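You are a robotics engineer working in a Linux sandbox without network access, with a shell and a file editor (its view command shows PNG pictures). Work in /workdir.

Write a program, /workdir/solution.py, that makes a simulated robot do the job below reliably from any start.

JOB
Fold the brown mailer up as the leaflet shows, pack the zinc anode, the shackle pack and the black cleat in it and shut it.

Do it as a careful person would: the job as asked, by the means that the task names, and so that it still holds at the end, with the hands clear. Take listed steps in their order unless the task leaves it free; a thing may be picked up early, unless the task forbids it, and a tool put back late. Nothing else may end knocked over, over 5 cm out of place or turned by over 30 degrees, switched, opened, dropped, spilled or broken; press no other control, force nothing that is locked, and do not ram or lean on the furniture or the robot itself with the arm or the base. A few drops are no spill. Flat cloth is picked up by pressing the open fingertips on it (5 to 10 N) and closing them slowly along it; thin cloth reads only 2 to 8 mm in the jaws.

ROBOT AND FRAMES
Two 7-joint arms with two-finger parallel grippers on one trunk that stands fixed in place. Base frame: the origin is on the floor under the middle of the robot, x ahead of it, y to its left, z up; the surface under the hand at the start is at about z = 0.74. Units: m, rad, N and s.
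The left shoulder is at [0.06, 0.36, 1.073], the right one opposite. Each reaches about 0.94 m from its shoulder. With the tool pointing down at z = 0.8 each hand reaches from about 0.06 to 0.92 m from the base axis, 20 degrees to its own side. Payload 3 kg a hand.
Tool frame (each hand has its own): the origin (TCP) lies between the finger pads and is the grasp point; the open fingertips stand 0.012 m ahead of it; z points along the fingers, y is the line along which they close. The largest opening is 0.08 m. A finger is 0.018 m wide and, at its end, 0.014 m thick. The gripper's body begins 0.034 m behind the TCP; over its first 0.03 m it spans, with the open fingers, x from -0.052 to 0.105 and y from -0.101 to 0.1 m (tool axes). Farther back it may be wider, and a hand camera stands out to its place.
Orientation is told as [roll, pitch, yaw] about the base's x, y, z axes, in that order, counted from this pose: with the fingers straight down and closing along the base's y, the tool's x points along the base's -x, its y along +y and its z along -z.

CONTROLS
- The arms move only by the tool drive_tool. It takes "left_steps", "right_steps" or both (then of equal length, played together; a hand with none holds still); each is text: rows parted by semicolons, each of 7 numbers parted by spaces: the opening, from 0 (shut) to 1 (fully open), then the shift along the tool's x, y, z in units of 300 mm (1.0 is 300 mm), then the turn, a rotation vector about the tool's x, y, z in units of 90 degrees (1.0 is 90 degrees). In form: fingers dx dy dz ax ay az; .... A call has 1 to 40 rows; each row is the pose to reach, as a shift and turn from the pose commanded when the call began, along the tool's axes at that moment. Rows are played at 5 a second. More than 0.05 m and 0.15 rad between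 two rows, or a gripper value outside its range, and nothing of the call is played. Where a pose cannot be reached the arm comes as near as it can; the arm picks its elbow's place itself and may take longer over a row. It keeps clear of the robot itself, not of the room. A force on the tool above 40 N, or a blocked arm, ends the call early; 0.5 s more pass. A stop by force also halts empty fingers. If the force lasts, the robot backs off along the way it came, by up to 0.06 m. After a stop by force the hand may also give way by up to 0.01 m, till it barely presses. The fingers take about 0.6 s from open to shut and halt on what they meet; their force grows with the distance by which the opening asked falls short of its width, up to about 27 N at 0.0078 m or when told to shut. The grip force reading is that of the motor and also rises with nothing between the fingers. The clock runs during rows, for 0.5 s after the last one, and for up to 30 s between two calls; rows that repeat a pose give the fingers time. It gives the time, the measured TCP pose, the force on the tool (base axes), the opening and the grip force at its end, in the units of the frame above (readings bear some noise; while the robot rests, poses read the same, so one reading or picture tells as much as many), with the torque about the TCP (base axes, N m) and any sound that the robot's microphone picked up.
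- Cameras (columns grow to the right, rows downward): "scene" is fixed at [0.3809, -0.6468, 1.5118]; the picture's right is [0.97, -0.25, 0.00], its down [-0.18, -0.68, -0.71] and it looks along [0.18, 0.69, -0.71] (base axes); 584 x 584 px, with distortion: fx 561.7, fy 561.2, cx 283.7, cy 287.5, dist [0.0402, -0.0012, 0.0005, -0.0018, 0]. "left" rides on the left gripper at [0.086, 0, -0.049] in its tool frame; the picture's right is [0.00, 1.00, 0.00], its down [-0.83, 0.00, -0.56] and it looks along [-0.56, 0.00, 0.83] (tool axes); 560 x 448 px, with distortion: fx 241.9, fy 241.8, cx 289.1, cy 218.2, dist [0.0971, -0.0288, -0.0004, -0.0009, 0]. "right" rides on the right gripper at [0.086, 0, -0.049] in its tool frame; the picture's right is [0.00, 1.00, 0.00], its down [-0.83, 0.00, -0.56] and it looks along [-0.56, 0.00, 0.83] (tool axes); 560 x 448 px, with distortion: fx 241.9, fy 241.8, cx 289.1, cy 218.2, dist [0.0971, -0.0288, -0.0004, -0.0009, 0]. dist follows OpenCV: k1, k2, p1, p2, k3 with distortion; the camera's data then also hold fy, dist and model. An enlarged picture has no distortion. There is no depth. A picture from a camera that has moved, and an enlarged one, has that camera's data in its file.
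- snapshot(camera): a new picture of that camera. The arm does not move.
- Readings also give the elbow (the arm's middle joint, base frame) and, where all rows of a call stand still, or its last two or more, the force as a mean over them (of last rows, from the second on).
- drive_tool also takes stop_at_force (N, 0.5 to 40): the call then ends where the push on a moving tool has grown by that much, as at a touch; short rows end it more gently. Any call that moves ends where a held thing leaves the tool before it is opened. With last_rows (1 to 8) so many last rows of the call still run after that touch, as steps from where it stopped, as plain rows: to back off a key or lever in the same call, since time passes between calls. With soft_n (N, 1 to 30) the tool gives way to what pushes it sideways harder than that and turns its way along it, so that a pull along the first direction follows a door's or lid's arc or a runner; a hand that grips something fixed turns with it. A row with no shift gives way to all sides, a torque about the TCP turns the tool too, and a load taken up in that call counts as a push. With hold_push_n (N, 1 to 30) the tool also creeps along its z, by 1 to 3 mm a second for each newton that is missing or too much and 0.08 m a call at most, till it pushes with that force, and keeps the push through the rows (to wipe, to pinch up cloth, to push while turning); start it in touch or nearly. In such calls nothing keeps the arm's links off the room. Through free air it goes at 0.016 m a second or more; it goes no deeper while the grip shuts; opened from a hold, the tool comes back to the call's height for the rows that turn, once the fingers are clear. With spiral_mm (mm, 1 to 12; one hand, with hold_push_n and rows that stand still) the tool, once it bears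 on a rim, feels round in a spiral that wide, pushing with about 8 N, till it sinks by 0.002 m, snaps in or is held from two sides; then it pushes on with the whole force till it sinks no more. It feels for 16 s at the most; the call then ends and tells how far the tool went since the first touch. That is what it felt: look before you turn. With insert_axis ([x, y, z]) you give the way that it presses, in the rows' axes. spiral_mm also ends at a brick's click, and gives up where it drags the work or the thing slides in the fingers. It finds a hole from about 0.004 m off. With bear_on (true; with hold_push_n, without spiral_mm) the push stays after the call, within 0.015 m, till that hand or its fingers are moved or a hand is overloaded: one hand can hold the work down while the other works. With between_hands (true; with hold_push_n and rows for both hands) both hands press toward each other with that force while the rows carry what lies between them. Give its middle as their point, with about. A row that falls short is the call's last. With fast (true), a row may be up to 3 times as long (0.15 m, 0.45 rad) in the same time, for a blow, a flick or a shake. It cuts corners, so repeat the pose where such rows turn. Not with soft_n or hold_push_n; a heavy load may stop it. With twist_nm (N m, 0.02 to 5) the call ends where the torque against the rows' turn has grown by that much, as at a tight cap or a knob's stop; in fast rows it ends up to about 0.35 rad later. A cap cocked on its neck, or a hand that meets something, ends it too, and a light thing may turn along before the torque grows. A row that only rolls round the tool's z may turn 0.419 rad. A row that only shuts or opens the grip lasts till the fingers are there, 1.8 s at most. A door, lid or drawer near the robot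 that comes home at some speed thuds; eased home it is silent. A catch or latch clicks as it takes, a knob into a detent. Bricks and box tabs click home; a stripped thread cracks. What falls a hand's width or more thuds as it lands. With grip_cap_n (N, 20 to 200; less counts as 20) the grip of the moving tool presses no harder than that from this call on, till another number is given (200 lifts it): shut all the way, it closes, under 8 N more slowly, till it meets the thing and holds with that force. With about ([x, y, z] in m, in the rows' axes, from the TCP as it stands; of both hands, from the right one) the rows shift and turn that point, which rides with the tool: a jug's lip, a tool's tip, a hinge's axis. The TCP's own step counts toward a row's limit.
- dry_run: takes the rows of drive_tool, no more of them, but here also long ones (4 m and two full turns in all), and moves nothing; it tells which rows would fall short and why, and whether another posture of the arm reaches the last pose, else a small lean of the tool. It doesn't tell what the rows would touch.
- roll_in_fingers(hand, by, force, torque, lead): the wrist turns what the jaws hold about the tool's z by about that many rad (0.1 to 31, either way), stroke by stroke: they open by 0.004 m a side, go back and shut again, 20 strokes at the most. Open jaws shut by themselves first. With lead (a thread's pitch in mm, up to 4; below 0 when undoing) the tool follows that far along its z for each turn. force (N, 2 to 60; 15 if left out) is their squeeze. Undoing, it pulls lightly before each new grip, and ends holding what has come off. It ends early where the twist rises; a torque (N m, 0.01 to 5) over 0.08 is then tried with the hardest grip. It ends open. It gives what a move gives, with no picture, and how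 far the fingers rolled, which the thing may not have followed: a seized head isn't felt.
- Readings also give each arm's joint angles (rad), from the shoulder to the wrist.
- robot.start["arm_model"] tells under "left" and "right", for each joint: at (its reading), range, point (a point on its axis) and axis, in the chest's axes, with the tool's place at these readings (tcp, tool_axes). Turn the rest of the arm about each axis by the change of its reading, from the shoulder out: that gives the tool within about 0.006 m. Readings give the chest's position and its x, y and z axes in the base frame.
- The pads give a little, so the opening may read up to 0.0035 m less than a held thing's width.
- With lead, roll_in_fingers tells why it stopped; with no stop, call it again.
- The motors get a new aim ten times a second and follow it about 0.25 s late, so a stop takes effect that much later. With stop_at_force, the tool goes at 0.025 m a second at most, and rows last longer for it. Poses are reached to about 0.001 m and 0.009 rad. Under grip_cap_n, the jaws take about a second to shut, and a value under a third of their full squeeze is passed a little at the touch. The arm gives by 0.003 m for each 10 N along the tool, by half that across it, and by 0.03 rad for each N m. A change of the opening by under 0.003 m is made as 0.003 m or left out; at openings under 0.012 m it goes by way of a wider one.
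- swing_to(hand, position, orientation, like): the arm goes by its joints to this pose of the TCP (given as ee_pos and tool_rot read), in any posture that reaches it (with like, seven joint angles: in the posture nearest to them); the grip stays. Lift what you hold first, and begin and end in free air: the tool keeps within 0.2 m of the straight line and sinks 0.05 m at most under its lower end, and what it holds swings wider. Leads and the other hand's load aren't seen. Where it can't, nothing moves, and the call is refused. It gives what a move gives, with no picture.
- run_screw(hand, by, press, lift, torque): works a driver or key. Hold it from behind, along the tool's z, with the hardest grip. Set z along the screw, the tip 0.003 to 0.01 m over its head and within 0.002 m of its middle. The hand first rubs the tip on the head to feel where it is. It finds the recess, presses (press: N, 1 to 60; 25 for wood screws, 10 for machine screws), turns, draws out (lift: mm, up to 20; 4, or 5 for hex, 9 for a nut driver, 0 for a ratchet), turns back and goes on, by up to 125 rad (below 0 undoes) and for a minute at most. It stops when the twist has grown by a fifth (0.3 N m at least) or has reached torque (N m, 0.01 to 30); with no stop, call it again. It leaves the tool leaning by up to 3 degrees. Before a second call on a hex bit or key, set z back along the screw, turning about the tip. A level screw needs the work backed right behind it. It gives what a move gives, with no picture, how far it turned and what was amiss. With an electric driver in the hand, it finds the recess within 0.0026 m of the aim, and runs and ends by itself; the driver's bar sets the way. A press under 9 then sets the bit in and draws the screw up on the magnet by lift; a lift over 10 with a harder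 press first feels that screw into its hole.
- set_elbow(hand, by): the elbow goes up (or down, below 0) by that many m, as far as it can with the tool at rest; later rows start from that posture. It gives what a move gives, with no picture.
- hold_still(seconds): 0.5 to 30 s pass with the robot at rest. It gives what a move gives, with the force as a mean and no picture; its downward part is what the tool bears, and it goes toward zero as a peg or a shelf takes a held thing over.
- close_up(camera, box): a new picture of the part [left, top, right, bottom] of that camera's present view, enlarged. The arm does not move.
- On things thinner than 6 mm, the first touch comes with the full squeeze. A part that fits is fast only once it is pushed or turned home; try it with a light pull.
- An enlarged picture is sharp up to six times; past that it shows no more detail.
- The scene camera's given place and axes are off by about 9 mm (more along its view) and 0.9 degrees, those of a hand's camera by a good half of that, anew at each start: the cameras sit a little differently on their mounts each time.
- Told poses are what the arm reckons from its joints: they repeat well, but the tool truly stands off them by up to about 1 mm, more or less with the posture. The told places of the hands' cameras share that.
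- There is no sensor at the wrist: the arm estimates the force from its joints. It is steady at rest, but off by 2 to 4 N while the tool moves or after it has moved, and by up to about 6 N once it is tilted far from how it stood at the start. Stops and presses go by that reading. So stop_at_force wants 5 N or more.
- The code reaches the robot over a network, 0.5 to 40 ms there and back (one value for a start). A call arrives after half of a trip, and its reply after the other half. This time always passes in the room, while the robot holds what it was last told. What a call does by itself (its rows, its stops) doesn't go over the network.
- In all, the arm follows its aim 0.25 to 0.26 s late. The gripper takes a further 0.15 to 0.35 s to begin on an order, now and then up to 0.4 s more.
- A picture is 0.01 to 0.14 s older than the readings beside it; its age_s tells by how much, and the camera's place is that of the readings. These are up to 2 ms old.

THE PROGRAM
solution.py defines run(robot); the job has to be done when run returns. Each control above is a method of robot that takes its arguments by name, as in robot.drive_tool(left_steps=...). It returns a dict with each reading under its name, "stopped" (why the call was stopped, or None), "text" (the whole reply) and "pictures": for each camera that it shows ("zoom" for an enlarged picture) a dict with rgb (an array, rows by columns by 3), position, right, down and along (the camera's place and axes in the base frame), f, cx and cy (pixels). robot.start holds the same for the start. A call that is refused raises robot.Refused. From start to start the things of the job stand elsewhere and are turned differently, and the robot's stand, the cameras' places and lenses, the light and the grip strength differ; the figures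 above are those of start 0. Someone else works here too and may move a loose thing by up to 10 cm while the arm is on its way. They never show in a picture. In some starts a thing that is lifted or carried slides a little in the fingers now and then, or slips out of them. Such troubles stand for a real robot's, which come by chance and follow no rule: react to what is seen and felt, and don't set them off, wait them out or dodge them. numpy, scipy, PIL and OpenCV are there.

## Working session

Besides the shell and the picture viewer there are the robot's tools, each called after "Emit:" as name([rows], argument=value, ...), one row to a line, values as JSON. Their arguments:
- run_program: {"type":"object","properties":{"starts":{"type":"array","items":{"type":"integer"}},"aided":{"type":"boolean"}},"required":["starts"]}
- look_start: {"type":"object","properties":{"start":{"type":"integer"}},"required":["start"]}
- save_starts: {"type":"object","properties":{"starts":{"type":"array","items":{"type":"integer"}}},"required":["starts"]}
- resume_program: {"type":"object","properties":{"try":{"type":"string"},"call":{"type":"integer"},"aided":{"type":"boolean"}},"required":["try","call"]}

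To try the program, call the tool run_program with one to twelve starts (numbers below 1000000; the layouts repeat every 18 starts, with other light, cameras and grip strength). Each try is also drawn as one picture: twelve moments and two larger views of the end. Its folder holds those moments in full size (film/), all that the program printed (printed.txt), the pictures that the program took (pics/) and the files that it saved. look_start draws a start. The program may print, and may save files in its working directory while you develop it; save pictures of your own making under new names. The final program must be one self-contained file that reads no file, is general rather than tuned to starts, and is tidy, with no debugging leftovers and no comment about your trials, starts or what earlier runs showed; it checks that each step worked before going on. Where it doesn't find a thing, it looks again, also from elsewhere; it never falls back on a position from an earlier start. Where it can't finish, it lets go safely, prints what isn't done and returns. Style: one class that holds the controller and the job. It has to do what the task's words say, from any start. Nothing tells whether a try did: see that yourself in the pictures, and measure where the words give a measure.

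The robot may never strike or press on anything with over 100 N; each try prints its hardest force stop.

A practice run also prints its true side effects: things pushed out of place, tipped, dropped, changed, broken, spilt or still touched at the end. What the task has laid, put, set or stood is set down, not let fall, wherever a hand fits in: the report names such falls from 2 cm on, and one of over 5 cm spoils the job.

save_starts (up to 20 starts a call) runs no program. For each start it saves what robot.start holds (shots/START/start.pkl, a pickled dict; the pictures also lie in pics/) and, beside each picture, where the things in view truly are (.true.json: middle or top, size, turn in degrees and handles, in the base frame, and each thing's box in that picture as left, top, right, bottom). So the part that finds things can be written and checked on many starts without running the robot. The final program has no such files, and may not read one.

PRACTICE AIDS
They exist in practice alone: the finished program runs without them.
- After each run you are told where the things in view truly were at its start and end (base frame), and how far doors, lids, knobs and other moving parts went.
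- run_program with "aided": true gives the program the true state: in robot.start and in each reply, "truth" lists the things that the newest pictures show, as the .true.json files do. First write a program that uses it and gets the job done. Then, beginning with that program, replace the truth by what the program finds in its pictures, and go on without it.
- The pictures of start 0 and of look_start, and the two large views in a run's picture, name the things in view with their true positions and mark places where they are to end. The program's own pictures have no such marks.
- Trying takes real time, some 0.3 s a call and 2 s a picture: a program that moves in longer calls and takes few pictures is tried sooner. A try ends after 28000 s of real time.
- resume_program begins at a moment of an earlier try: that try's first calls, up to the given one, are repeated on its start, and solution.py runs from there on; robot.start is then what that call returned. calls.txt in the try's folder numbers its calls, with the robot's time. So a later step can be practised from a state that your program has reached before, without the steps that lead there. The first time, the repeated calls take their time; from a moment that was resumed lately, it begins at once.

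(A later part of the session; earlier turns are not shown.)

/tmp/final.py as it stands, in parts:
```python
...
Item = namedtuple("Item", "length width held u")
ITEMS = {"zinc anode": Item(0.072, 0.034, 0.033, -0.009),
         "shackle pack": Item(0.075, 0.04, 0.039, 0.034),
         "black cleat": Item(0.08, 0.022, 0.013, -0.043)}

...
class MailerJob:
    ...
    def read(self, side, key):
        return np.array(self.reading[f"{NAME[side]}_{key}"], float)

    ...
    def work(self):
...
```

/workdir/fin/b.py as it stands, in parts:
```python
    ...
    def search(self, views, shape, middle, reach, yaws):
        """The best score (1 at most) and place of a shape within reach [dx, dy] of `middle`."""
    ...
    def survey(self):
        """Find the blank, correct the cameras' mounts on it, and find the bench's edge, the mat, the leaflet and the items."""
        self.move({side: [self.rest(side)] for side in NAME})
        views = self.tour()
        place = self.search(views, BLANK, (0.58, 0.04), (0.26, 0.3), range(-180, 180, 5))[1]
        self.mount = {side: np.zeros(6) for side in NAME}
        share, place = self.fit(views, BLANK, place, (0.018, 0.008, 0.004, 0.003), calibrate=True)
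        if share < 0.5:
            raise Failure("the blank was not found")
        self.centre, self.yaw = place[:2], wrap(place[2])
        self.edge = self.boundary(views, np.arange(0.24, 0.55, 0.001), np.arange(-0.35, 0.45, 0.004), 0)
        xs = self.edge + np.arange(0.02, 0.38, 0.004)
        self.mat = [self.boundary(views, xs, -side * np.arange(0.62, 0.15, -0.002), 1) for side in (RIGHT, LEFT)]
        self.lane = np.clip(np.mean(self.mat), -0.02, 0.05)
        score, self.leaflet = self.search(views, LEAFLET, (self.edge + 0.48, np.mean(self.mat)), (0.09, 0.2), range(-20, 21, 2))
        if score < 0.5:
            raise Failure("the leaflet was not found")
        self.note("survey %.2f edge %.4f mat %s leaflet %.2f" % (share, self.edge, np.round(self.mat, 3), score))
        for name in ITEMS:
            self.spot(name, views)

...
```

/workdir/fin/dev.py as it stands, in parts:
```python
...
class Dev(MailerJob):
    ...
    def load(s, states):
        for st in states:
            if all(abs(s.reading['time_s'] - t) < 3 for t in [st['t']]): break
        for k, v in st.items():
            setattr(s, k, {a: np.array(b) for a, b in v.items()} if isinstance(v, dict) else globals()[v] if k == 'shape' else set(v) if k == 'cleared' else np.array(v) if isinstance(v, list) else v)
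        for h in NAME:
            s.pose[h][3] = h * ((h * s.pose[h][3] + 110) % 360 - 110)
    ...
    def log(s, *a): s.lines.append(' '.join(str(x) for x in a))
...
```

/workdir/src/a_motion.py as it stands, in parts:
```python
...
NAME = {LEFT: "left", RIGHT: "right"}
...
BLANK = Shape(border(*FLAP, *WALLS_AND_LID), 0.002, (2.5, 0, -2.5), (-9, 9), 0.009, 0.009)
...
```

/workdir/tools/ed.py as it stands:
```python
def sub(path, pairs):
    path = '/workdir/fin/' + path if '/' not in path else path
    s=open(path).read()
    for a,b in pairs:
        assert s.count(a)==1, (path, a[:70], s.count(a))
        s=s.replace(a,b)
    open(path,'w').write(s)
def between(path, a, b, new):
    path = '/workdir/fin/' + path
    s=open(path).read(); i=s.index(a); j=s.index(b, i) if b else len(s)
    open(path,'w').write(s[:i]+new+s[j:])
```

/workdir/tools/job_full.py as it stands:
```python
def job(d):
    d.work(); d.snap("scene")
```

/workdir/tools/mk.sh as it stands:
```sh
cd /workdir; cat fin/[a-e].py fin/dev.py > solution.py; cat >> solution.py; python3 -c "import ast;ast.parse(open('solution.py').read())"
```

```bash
sys.stdout.write(s+'\n\ndef run(robot):\n    MailerJob(robot).work()\n')" > ${1:-solution.py}; python3 -c "import ast;ast.parse(open('${1:-solution.py}').read())"; grep -c note ${1:-solution.py}; wc ${1:-solution.py}
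EOF
sed -i "s#/workdir/src/#/workdir/fin/#g" tools/ed.py
bash tools/final.sh /tmp/final.py; awk 'length>130' /tmp/final.py | wc -l; cat tools/fake.py; cat tools/sim.py | head -80
```

```text
0
 1152  7134 59486 /tmp/final.py
1
"""Offline stand-in: runs the job's motion code on the kinematic model and lists near misses."""
import sys, glob; sys.path.insert(0, '/workdir/tools')
import numpy as np, pickle, traceback
import model
from model import ARM, world, panels, panel_pts, cKDTree, T
from scipy.spatial.transform import Rotation as Rot
ns = {}
exec(''.join(open(f).read() for f in sorted(glob.glob('/workdir/src/[a-c]_*.py'))), ns)
globals().update({k: v for k, v in ns.items() if not k.startswith('__')})
np.set_printoptions(precision=3, suppress=True, linewidth=200)
H = ('left', 'right'); PULL = 0.0
class Robot:
    class Refused(Exception): pass
    def __init__(s):
        s.q = {'left': np.array([0.0, -0.19, 0.084, 2.271, 0.017, 1.059, 0.073]), 'right': np.array([0.281, -0.215, 0.119, 2.327, 0.03, 1.03, 0.38])}
        s.cmd = {h: ARM[h].fk(s.q[h])[:2] + (1.0,) for h in H}; s.t = 0; s.n = 0; s.job = None; s.quiet = False; s.lim = 0.003; s.fing = False
        s.start = s.reading()
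    def reading(s):
        r = dict(stopped=None, text='', time_s=s.t)
        for h in H:
            p, R, g = s.cmd[h]
            r.update({h + '_ee_pos': p, h + '_tool_rot': Rot.from_matrix(R @ model.R0).as_euler('xyz'), h + '_finger_gap': max(0.08 * g, 0.002), h + '_force': np.zeros(3), h + '_joint angles': s.q[h], h + '_gripper_force': 0})
        return r
    def hold_still(s, seconds): s.t += seconds; s.n += 1; return s.reading()
    def swing_to(s, hand, position, orientation, like):
        R = Rot.from_euler('xyz', orientation).as_matrix() @ model.R0; s.n += 1; s.t += 2
        s.q[hand], e = ARM[hand].ik(np.array(position), R, like, 30, pull=0); assert e < 0.001
        s.cmd[hand] = np.array(position), R, s.cmd[hand][2]
        return s.reading()
    def drive_tool(s, left_steps=None, right_steps=None, **kw):
        s.n += 1
        rows = {h: np.array([[float(x) for x in r.split()] for r in t.split(';')]) for h, t in zip(H, (left_steps, right_steps)) if t}
        first = dict(s.cmd); worst = {}; N = len(next(iter(rows.values()))); assert N <= 40
        def flag(k, v, i):
            if k not in worst or v < worst[k][0]: worst[k] = (v, i)
        j = s.job; trees = {}
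        if not s.quiet and j.centre is not None:
            c = np.r_[j.centre, 0.74]; M = spin(j.yaw)
            if getattr(j, 'solid', True): trees = {n: cKDTree(panel_pts(p, 0.003) @ M.T + c) for n, p in panels(j.ang).items()}
        for i in range(N):
            for h in rows:
                r = rows[h][i]; p0, Ra, _ = first[h]
                p, R = p0 + Ra @ r[1:4] * 0.3, Ra @ Rot.from_rotvec(r[4:] * np.pi / 2).as_matrix()
                assert np.linalg.norm(p - s.cmd[h][0]) <= 0.0501 and Rot.from_matrix(R.T @ s.cmd[h][1]).magnitude() <= 0.1501
                s.cmd[h] = p, R, r[0]
                s.q[h], e = ARM[h].ik(p, R, s.q[h], 30, pull=PULL)
                if s.quiet: continue
                if e > 0.001: flag(h[0] + '.IK', -e, i)
                m = np.minimum(s.q[h] - ARM[h].rng[:, 0], ARM[h].rng[:, 1] - s.q[h])
                if m.min() < 0.04: flag(h[0] + '.j%d' % (m.argmin() + 1), m.min(), i)
                w = ARM[h].fk(s.q[h])[2][5]; d = np.linalg.norm(w - ARM[h].pt[1])
                if d < 0.255: flag(h[0] + '.own', d, i)
            if s.quiet or (i % 2 and i != N - 1): continue
            W = {h: world(h, *s.cmd[h], s.q[h]) for h in H}
            tr = cKDTree(np.concatenate(list(W['right'].values()))); rn = [k for k, P in W['right'].items() for _ in P]
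            for k, P in W['left'].items():
                d, ix = tr.query(P[::2], distance_upper_bound=0.03)
                if d.min() < 0.015: flag('ARMS l.%s/r.%s' % (k, rn[ix[d.argmin()]]), d.min(), i)
            for h in rows:
                for k, P in W[h].items():
                    m = P[:, 0] > j.edge
                    if m.any() and k != 'tip' and P[m, 2].min() < 0.746: flag('%s.%s-table' % (h[0], k), P[m, 2].min() - 0.74, i)
                    d = np.hypot(np.maximum(P[:, 0] - 0.17, 0), np.maximum(P[:, 2] - 0.74, 0)).min()
                    if d < 0.012: flag('%s.%s-stand' % (h[0], k), d, i)
                    m = P[:, 2] < 1.08
                    if m.any():
                        L = j.leaflet if j.leaflet is not None else [j.edge + 0.41, 0, 0]
                        d = (L[0] - np.tan(np.radians(L[2])) * np.clip(P[m, 1] - L[1], -0.21, 0.21) + 0.35 * (P[m, 2] - 0.74) - P[m, 0]).min()
                        if d < 0.015: flag('%s.%s-leaflet' % (h[0], k), d, i)
                    if P[:, 2].min() < 1.05:
                        for n, t in trees.items():
                            d = t.query(P, distance_upper_bound=s.lim + T)[0].min() - T / 2
                            if d < s.lim and k != 'tip' and (k != 'fing' or s.fing): flag('%s.%s-%s' % (h[0], k, n), d, i)
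        s.t += 0.2 * N + 0.5
        if worst:
            st = [f'{f.name}:{f.lineno}' for f in traceback.extract_stack() if f.filename == '<string>' and f.name not in ('call', 'move', 'go')]
            print('#%d %s (%d rows):' % (s.n, '>'.join(x.split(':')[0] for x in st[-2:]), N), ', '.join('%s %.0f@%d' % (k, 1e3 * v, i) for k, (v, i) in worst.items()))
        return s.reading()
class Fake(MailerJob):
    def __init__(s, edge=0.375, lane=0.02):
        MailerJob.__init__(s, Robot()); s.robot.job = s; s.edge, s.lane = edge, lane
        if not hasattr(s, 'ang'): s.ang = {}
    def note(s, tag, joints=False): pass
    def log(s, *a): print(*a)
    def snap(s, *a): pass
    def locate(s, *a, **k): pass
    def draw(s, name):
        r = s.robot
        return model.draw({h: world(h, *r.cmd[h], r.q[h]) for h in H}, np.r_[s.centre, 0.74], spin(s.yaw), s.ang, name)
def sweep(d, side, steps, lim=0.008, tag=''):
    """steps: (label, pose, angles); lists the least clearance of each pair over the steps"""
    r = d.robot; worst = {}
    for label, pose, ang in steps:
        r.quiet = True; d.go(side, pose); r.quiet = False; d.ang.update(ang)
        W = {h: world(h, *r.cmd[h], r.q[h]) for h in H}; h = NAME[side]
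        c = np.r_[d.centre, 0.74]; M = spin(d.yaw) @ getattr(d, 'tilt', np.eye(3))
        found = {}
        m = np.minimum(r.q[h] - ARM[h].rng[:, 0], ARM[h].rng[:, 1] - r.q[h])
        if m.min() < 0.15: found['j%d' % (m.argmin() + 1)] = m.min()
        if np.linalg.norm(ARM[h].fk(r.q[h])[0] - r.cmd[h][0]) > 0.001: found['IK'] = 0
        for n, p in panels(d.ang).items():
            t = cKDTree(panel_pts(p) @ M.T + c + getattr(d, 'up', 0))
            for k, P in W[h].items():
                dd = t.query(P, distance_upper_bound=lim + T)[0].min() - T / 2
                if dd < lim: found[k + '-' + n] = dd
        o = W[NAME[-side]]; t = cKDTree(np.concatenate(list(o.values()))); on = [k for k, P in o.items() for _ in P]
        for k, P in W[h].items():
            dd, ix = t.query(P, distance_upper_bound=0.03)
            if dd.min() < 0.02: found['ARMS %s/%s' % (k, on[ix[dd.argmin()]])] = dd.min()
            if P[:, 2].min() < 0.74 + lim: found[k + '-table'] = P[:, 2].min() - 0.74
        for k, v in found.items():
            if k not in worst or v < worst[k][0]: worst[k] = v, label
    print(tag, ', '.join('%s %.0f@%s' % (k, 1e3 * v, l) for k, (v, l) in worst.items()))
import sys; sys.path.insert(0,'/workdir/tools')
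from vis import *
EDGE=dict(enumerate([.378,.428,.378,.278,.328,.328,.328,.378,.328,.328,.378,.328,.428,.378,.428,.378,.428,.328]))
MID=dict(enumerate([-.04,-.04,.06,-.04,.01,.01,.06,.11,-.04,.06,.01,.01,.01,.06,.06,.01,-.04,.01]))
LEAF=[(.493,.046,-2),(.496,.042,4),(.47,.02,8),(.506,.023,-2),(.499,-.107,-4),(.448,-.104,2),(.448,-.101,10),(.474,.101,-6),(.451,-.042,12),(.483,.058,-6),(.506,.062,0),(.474,-.085,6),(.496,-.013,4),(.483,.007,0),(.49,-.068,-8),(.493,-.013,2),(.48,0,0),(.48,0,0)]
class Sim(Fake):
    def __init__(s,k):
        Fake.__init__(s,EDGE[k],np.clip(MID[k],-0.02,0.05)); s.k=k; s.mat=[MID[k]-0.368,MID[k]+0.368]; s.holding=None; s.T=T=truth(k); pass
        s.centre=np.array(T['brown mailer']['centre'][:2]); s.yaw=T['brown mailer']['yaw']
        s.places={n:np.array(T[n]['centre'][:2]+[T[n]['yaw']%180]) for n in ITEMS}
        s.leaflet=np.array(LEAF[k])+[s.edge,MID[k],0]
    def survey(s): s.robot.quiet=True; s.move({side:s.rest(side) for side in NAME}); s.tour(); s.robot.quiet=False
    def look(s,side,*p): s.go(side,*p,p[-1],p[-1]); return {}
    def search(s,view,shape,middle,reach,yaws):
        for n in ITEMS:
            if shape is SHAPES[n]: return 1,s.places[n]
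        return 1,np.r_[s.centre,s.yaw]
    def fit(s,views,shape,place,*a,**k): return 1,place
    locate=MailerJob.locate
    def check_held(s): pass
    def gap(s,side): return ITEMS[s.holding].held if getattr(s,'holding',None) and s.pose[side][6]==0 else MailerJob.gap(s,side)
    def card_share(s,view,us,vs,w): return 1 if w==0.115 else 0
    def gained(s): s.locate(); return True
    def pick(s,name): s.holding=name; return MailerJob.pick(s,name)
    def park(s,name):
        p=s.places[name].copy(); MailerJob.park(s,name); s.holding=None
        if (p!=s.places[name]).any(): print('parked',name,p,s.places[name],'clear %.3f'%s.clearance(name,s.places[name]))
    def pack(s,name): MailerJob.pack(s,name); s.holding=None; del s.places[name]
    def call(s,control,**kw):
        r=MailerJob.call(s,control,**kw); s.clicks=2
        if s.robot.quiet or control!='drive_tool': return r
        fn='>'.join([f.name for f in traceback.extract_stack() if f.filename=='<string>' and f.name not in ('call','move','go')][-2:])
        for h in H:
            if h+'_steps' not in kw: continue
            for k,P in world(h,*s.robot.cmd[h],s.robot.q[h]).items():
                if P[:,2].min()>0.83: continue
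                obs=[(n,p,np.r_[ITEMS[n][:2],0.034]/2) for n,p in s.places.items() if n!=s.holding]
                obs+=[('cup',np.array([s.edge+0.327,s.mat[1]+0.07,0]),np.array([0.018,0.018,0.05])),('rack',np.array([s.edge+0.327,s.mat[1]+0.22,0]),np.array([0.01,0.1,0.06]))]
                for n,p,half in obs:
                    dd=np.linalg.norm(np.maximum(np.abs((P-[p[0],p[1],0.74])@spin(p[2]))-half,0),axis=1).min()
                    if dd<(0.003 if n=='cup' else 0.006): print('#%d %s: %s.%s-%s %.0f'%(s.robot.n,fn,h[0],k,n,dd*1e3))
        return r
    def note(s,t,j=0):
        if t.startswith(('RETRY','FAIL')): print(t)
    def route(s,goal,turn,outline):
        r=MailerJob.route(s,goal,turn,outline)
        if traceback.extract_stack()[-2].name!='clearance':
            for n,p in s.places.items():
                C=np.multiply([(-1,-1),(1,-1),(1,1),(-1,1),(0,0)],ITEMS[n][:2])/2@spin(p[2])[:2,:2].T+p[:2]
                m=min(-cv2.pointPolygonTest(cv2.convexHull(np.float32(outline@spin(y)[:2,:2].T+c)),tuple(q),True) for c,y in r for q in C)
                if m<0.008: print('route hits',n,'%.0f'%(m*1e3))
            m=max((outline@spin(y)[0,:2]).max()+c[0] for c,y in r)-s.edge
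            if m>0.4: print('route reaches edge+%.3f'%m)
        return r
    def swing_flap(s,side,a,b): s.ang['LR'[side>0]+'ow']=b; MailerJob.swing_flap(s,side,a,b)
    def seat(s,side):
        s.ang.update({'LR'[side>0]+k:v for k,v in (('ow',90),('wt',90),('iw',90))}); MailerJob.seat(s,side)
if __name__=='__main__':
    for k in map(int,sys.argv[2:]):
        print('=====',k); d=Sim(k)
        try:
            d.survey()
            if sys.argv[1]=='all': d.work(1)
            else:
                d.solid=sys.argv[1]=='walls'
                d.work(1,2); d.settle()
                if sys.argv[1]=='pack':
                    d.ang.update({a+k:90 for a in 'LR' for k in ('ow','wt','iw','Fe','Be')},Fw=90,Bw=90); d.shape=RIM
                    for n in ITEMS: d.pack(n)
        except Failure as e: print('FAIL',e)
        print('t %.0f'%d.robot.t)
```

```bash
cd /workdir && cat runs/054_start39/pics/005_right.json | head -c 900; echo; cat > tools/replay.py <<'EOF'
"""Runs a source on recorded pictures with an ideal robot; compares two sources' paths."""
import sys, glob, json, traceback, numpy as np
from PIL import Image
from scipy.spatial.transform import Rotation as Rot
from scipy.spatial import cKDTree
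R0 = np.diag([-1., 1, -1])
class Robot:
    class Refused(Exception): pass
    def __init__(s, run):
        s.pics = [f for f in sorted(glob.glob(f'/workdir/runs/{run}/pics/*.png')) if '000_' not in f and 'scene' not in f]
        s.cmd = {'left': (np.array([.543, .3177, 1.0764]), R0, 1), 'right': (np.array([.4949, -.1745, 1.0645]), R0, 1)}
        s.t = 0; s.path = []; s.f = 0; s.n = 0; s.start = s.reading()
    def stack(s): return [f for f, _ in traceback.walk_stack(None)]
    def reading(s):
        r = dict(stopped=None, text='', time_s=s.t); s.n += 1
        st = {f.f_code.co_name: f for f in s.stack()}; w = 0.002
        for k in ('pack', 'park'):
            if k in st and 'carry' not in st: w = {'zinc anode': .033, 'shackle pack': .039, 'black cleat': .013}[st[k].f_locals['name']]
        if 'seat' in st: r['text'] = 'heard: click'
        s.f = s.f + 5 if 'press' in st else 0
        for h, (p, R, g) in s.cmd.items():
            r.update({h + '_ee_pos': p, h + '_tool_rot': Rot.from_matrix(R @ R0).as_euler('xyz'), h + '_finger_gap': max(0.08 * g, w), h + '_force': [0, 0, s.f], h + '_gripper_force': 0})
        return r
    def mark(s, h):
        p, R, g = s.cmd[h]; names = [f.f_code.co_name for f in s.stack()]
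        s.path.append((names[names.index('persist') - 1], h, np.r_[p, R[:, 0] * 0.06, R[:, 2] * 0.06, g * 0.04]))
    def hold_still(s, seconds): s.t += seconds; return s.reading()
    def swing_to(s, hand, position, orientation, like):
        s.cmd[hand] = np.array(position), Rot.from_euler('xyz', orientation).as_matrix() @ R0, s.cmd[hand][2]; s.t += 2; s.mark(hand); return s.reading()
    def snapshot(s, camera):
        f = s.pics.pop(0); assert camera in f, f
        return dict(s.reading(), pictures={camera: dict(json.load(open(f[:-4] + '.json')), rgb=np.array(Image.open(f).convert('RGB')))})
    def drive_tool(s, left_steps=None, right_steps=None, **kw):
        for h, t in (('left', left_steps), ('right', right_steps)):
            if not t: continue
            rows = np.array([r.split() for r in t.split(';')], float); assert len(rows) <= 40; p0, Ra, _ = s.cmd[h]
            for r in rows:
                p, R = p0 + Ra @ r[1:4] * 0.3, Ra @ Rot.from_rotvec(r[4:] * np.pi / 2).as_matrix()
                assert np.linalg.norm(p - s.cmd[h][0]) <= 0.0501 and Rot.from_matrix(R.T @ s.cmd[h][1]).magnitude() <= 0.1501 and 0 <= r[0] <= 1
                s.cmd[h] = p, R, r[0]; s.mark(h)
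        s.t += 0.2 * len(rows) + 0.5
        return s.reading()
def play(text, run):
    ns = {}; exec(text, ns); ns['MailerJob'].note = lambda *a: 0
    r = Robot(run); ns['MailerJob'](r).work(); print('t %.0f calls %d' % (r.t, r.n)); return r.path
def dense(P): return np.concatenate([np.linspace(a, b, 60) for a, b in zip(P, P[1:])])
if __name__ == '__main__':
    old = play(''.join(open(f).read() for f in sorted(glob.glob('/workdir/old/src_1430/[a-c]_*.py'))), sys.argv[1])
    new = play(open('/tmp/final.py').read(), sys.argv[1])
    for step in dict.fromkeys(x[0] for x in old):
        for h in ('left', 'right'):
            A, B = ([x[2] for x in P if x[:2] == (step, h)] for P in (old, new))
            if len(A) > 1:
                d1, d2 = cKDTree(dense(A)).query(B)[0], cKDTree(dense(B)).query(A)[0]
                print(step, h, len(A), len(B), '%.1f@%d %.1f@%d' % (1e3 * d1.max(), d1.argmax(), 1e3 * d2.max(), d2.argmax()))
EOF
python3 tools/replay.py 054_start39
```

```text
{"position": [0.4698, -0.0994, 1.1491], "right": [0.0007, 1.0, -0.0004], "down": [0.9694, -0.0006, 0.2456], "along": [0.2456, -0.0005, -0.9694], "f": 241.9, "cx": 289.1, "cy": 218.2, "fy": 241.8, "dist": [0.0971, -0.0288, -0.0004, -0.0009, 0], "model": "radial", "age_s": 0.032}
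The mailer is folded, packed and shut.
t 793 calls 418
The mailer is folded, packed and shut.
t 772 calls 385
survey left 54 54 0.0@0 0.0@0
survey right 55 55 0.0@0 0.0@0
clear_way left 93 93 0.0@0 0.0@0
clear_way right 150 150 0.0@83 0.0@83
front_wall left 100 100 0.0@0 0.0@0
front_wall right 228 225 0.0@187 0.0@190
back_wall left 140 140 0.0@0 0.0@0
back_wall right 201 199 1.3@112 0.6@125
ears left 182 174 0.0@73 0.0@76
ears right 328 320 0.0@190 0.0@193
left_side left 142 142 0.0@0 0.0@0
left_side right 68 68 0.5@22 0.6@22
right_side left 47 47 0.5@23 0.6@23
right_side right 116 116 0.0@0 0.0@0
pack left 136 136 0.0@0 0.0@0
pack right 152 152 0.0@0 0.0@0
wing left 91 89 0.0@62 0.0@64
wing right 143 141 0.0@31 0.0@33
lid left 33 33 0.0@0 0.0@0
lid right 168 168 1.1@76 0.9@91
```

```bash
cd /workdir && python3 - <<'EOF'
import sys; sys.path.insert(0,'tools')
from ed import *
sub('b.py',[('''        place = self.search(views, BLANK, (0.58, 0.04), (0.26, 0.3), range(-180, 180, 5))[1]
        self.mount = {side: np.zeros(6) for side in NAME}
''','''        self.mount = {side: np.zeros(6) for side in NAME}
        place = self.search(views, BLANK, (0.58, 0.04), (0.26, 0.3), range(-180, 180, 5))[1]
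''')])
EOF
bash tools/mk.sh < tools/job_full.py
cat > tools/s.sh <<'EOF'
# s.sh RUN : one summary per start
for d in /workdir/runs/$1_start*; do echo "== ${d##*/} seats $(grep -c 'closed g' $d/log.txt) $(grep -E '^#[0-9]+ press 0' $d/log.txt | awk '{printf "%s ", $3*1000}') gained $(grep gained $d/log.txt | awk '$3>0{printf "%s ", $3}')"; grep -E 'RETRY|FAILED|MOVED|not loc|not found|Traceback|Error|!!' $d/log.txt | grep -vE 'click|row [0-9]+ \((left|right) hand\): the held thing left the tool; the commanded pose is now the measured one  $' | sed -E 's/\| .*//; s/; the commanded pose is now the measured one//; s/ (LBe|LFe|RBe|RFe|Low|Row|Bw|Fw|Liw|Riw|Lwt|Rwt)=-?[0-9]+//g' | cut -c1-150; done
EOF
```

```text
(no output)
```

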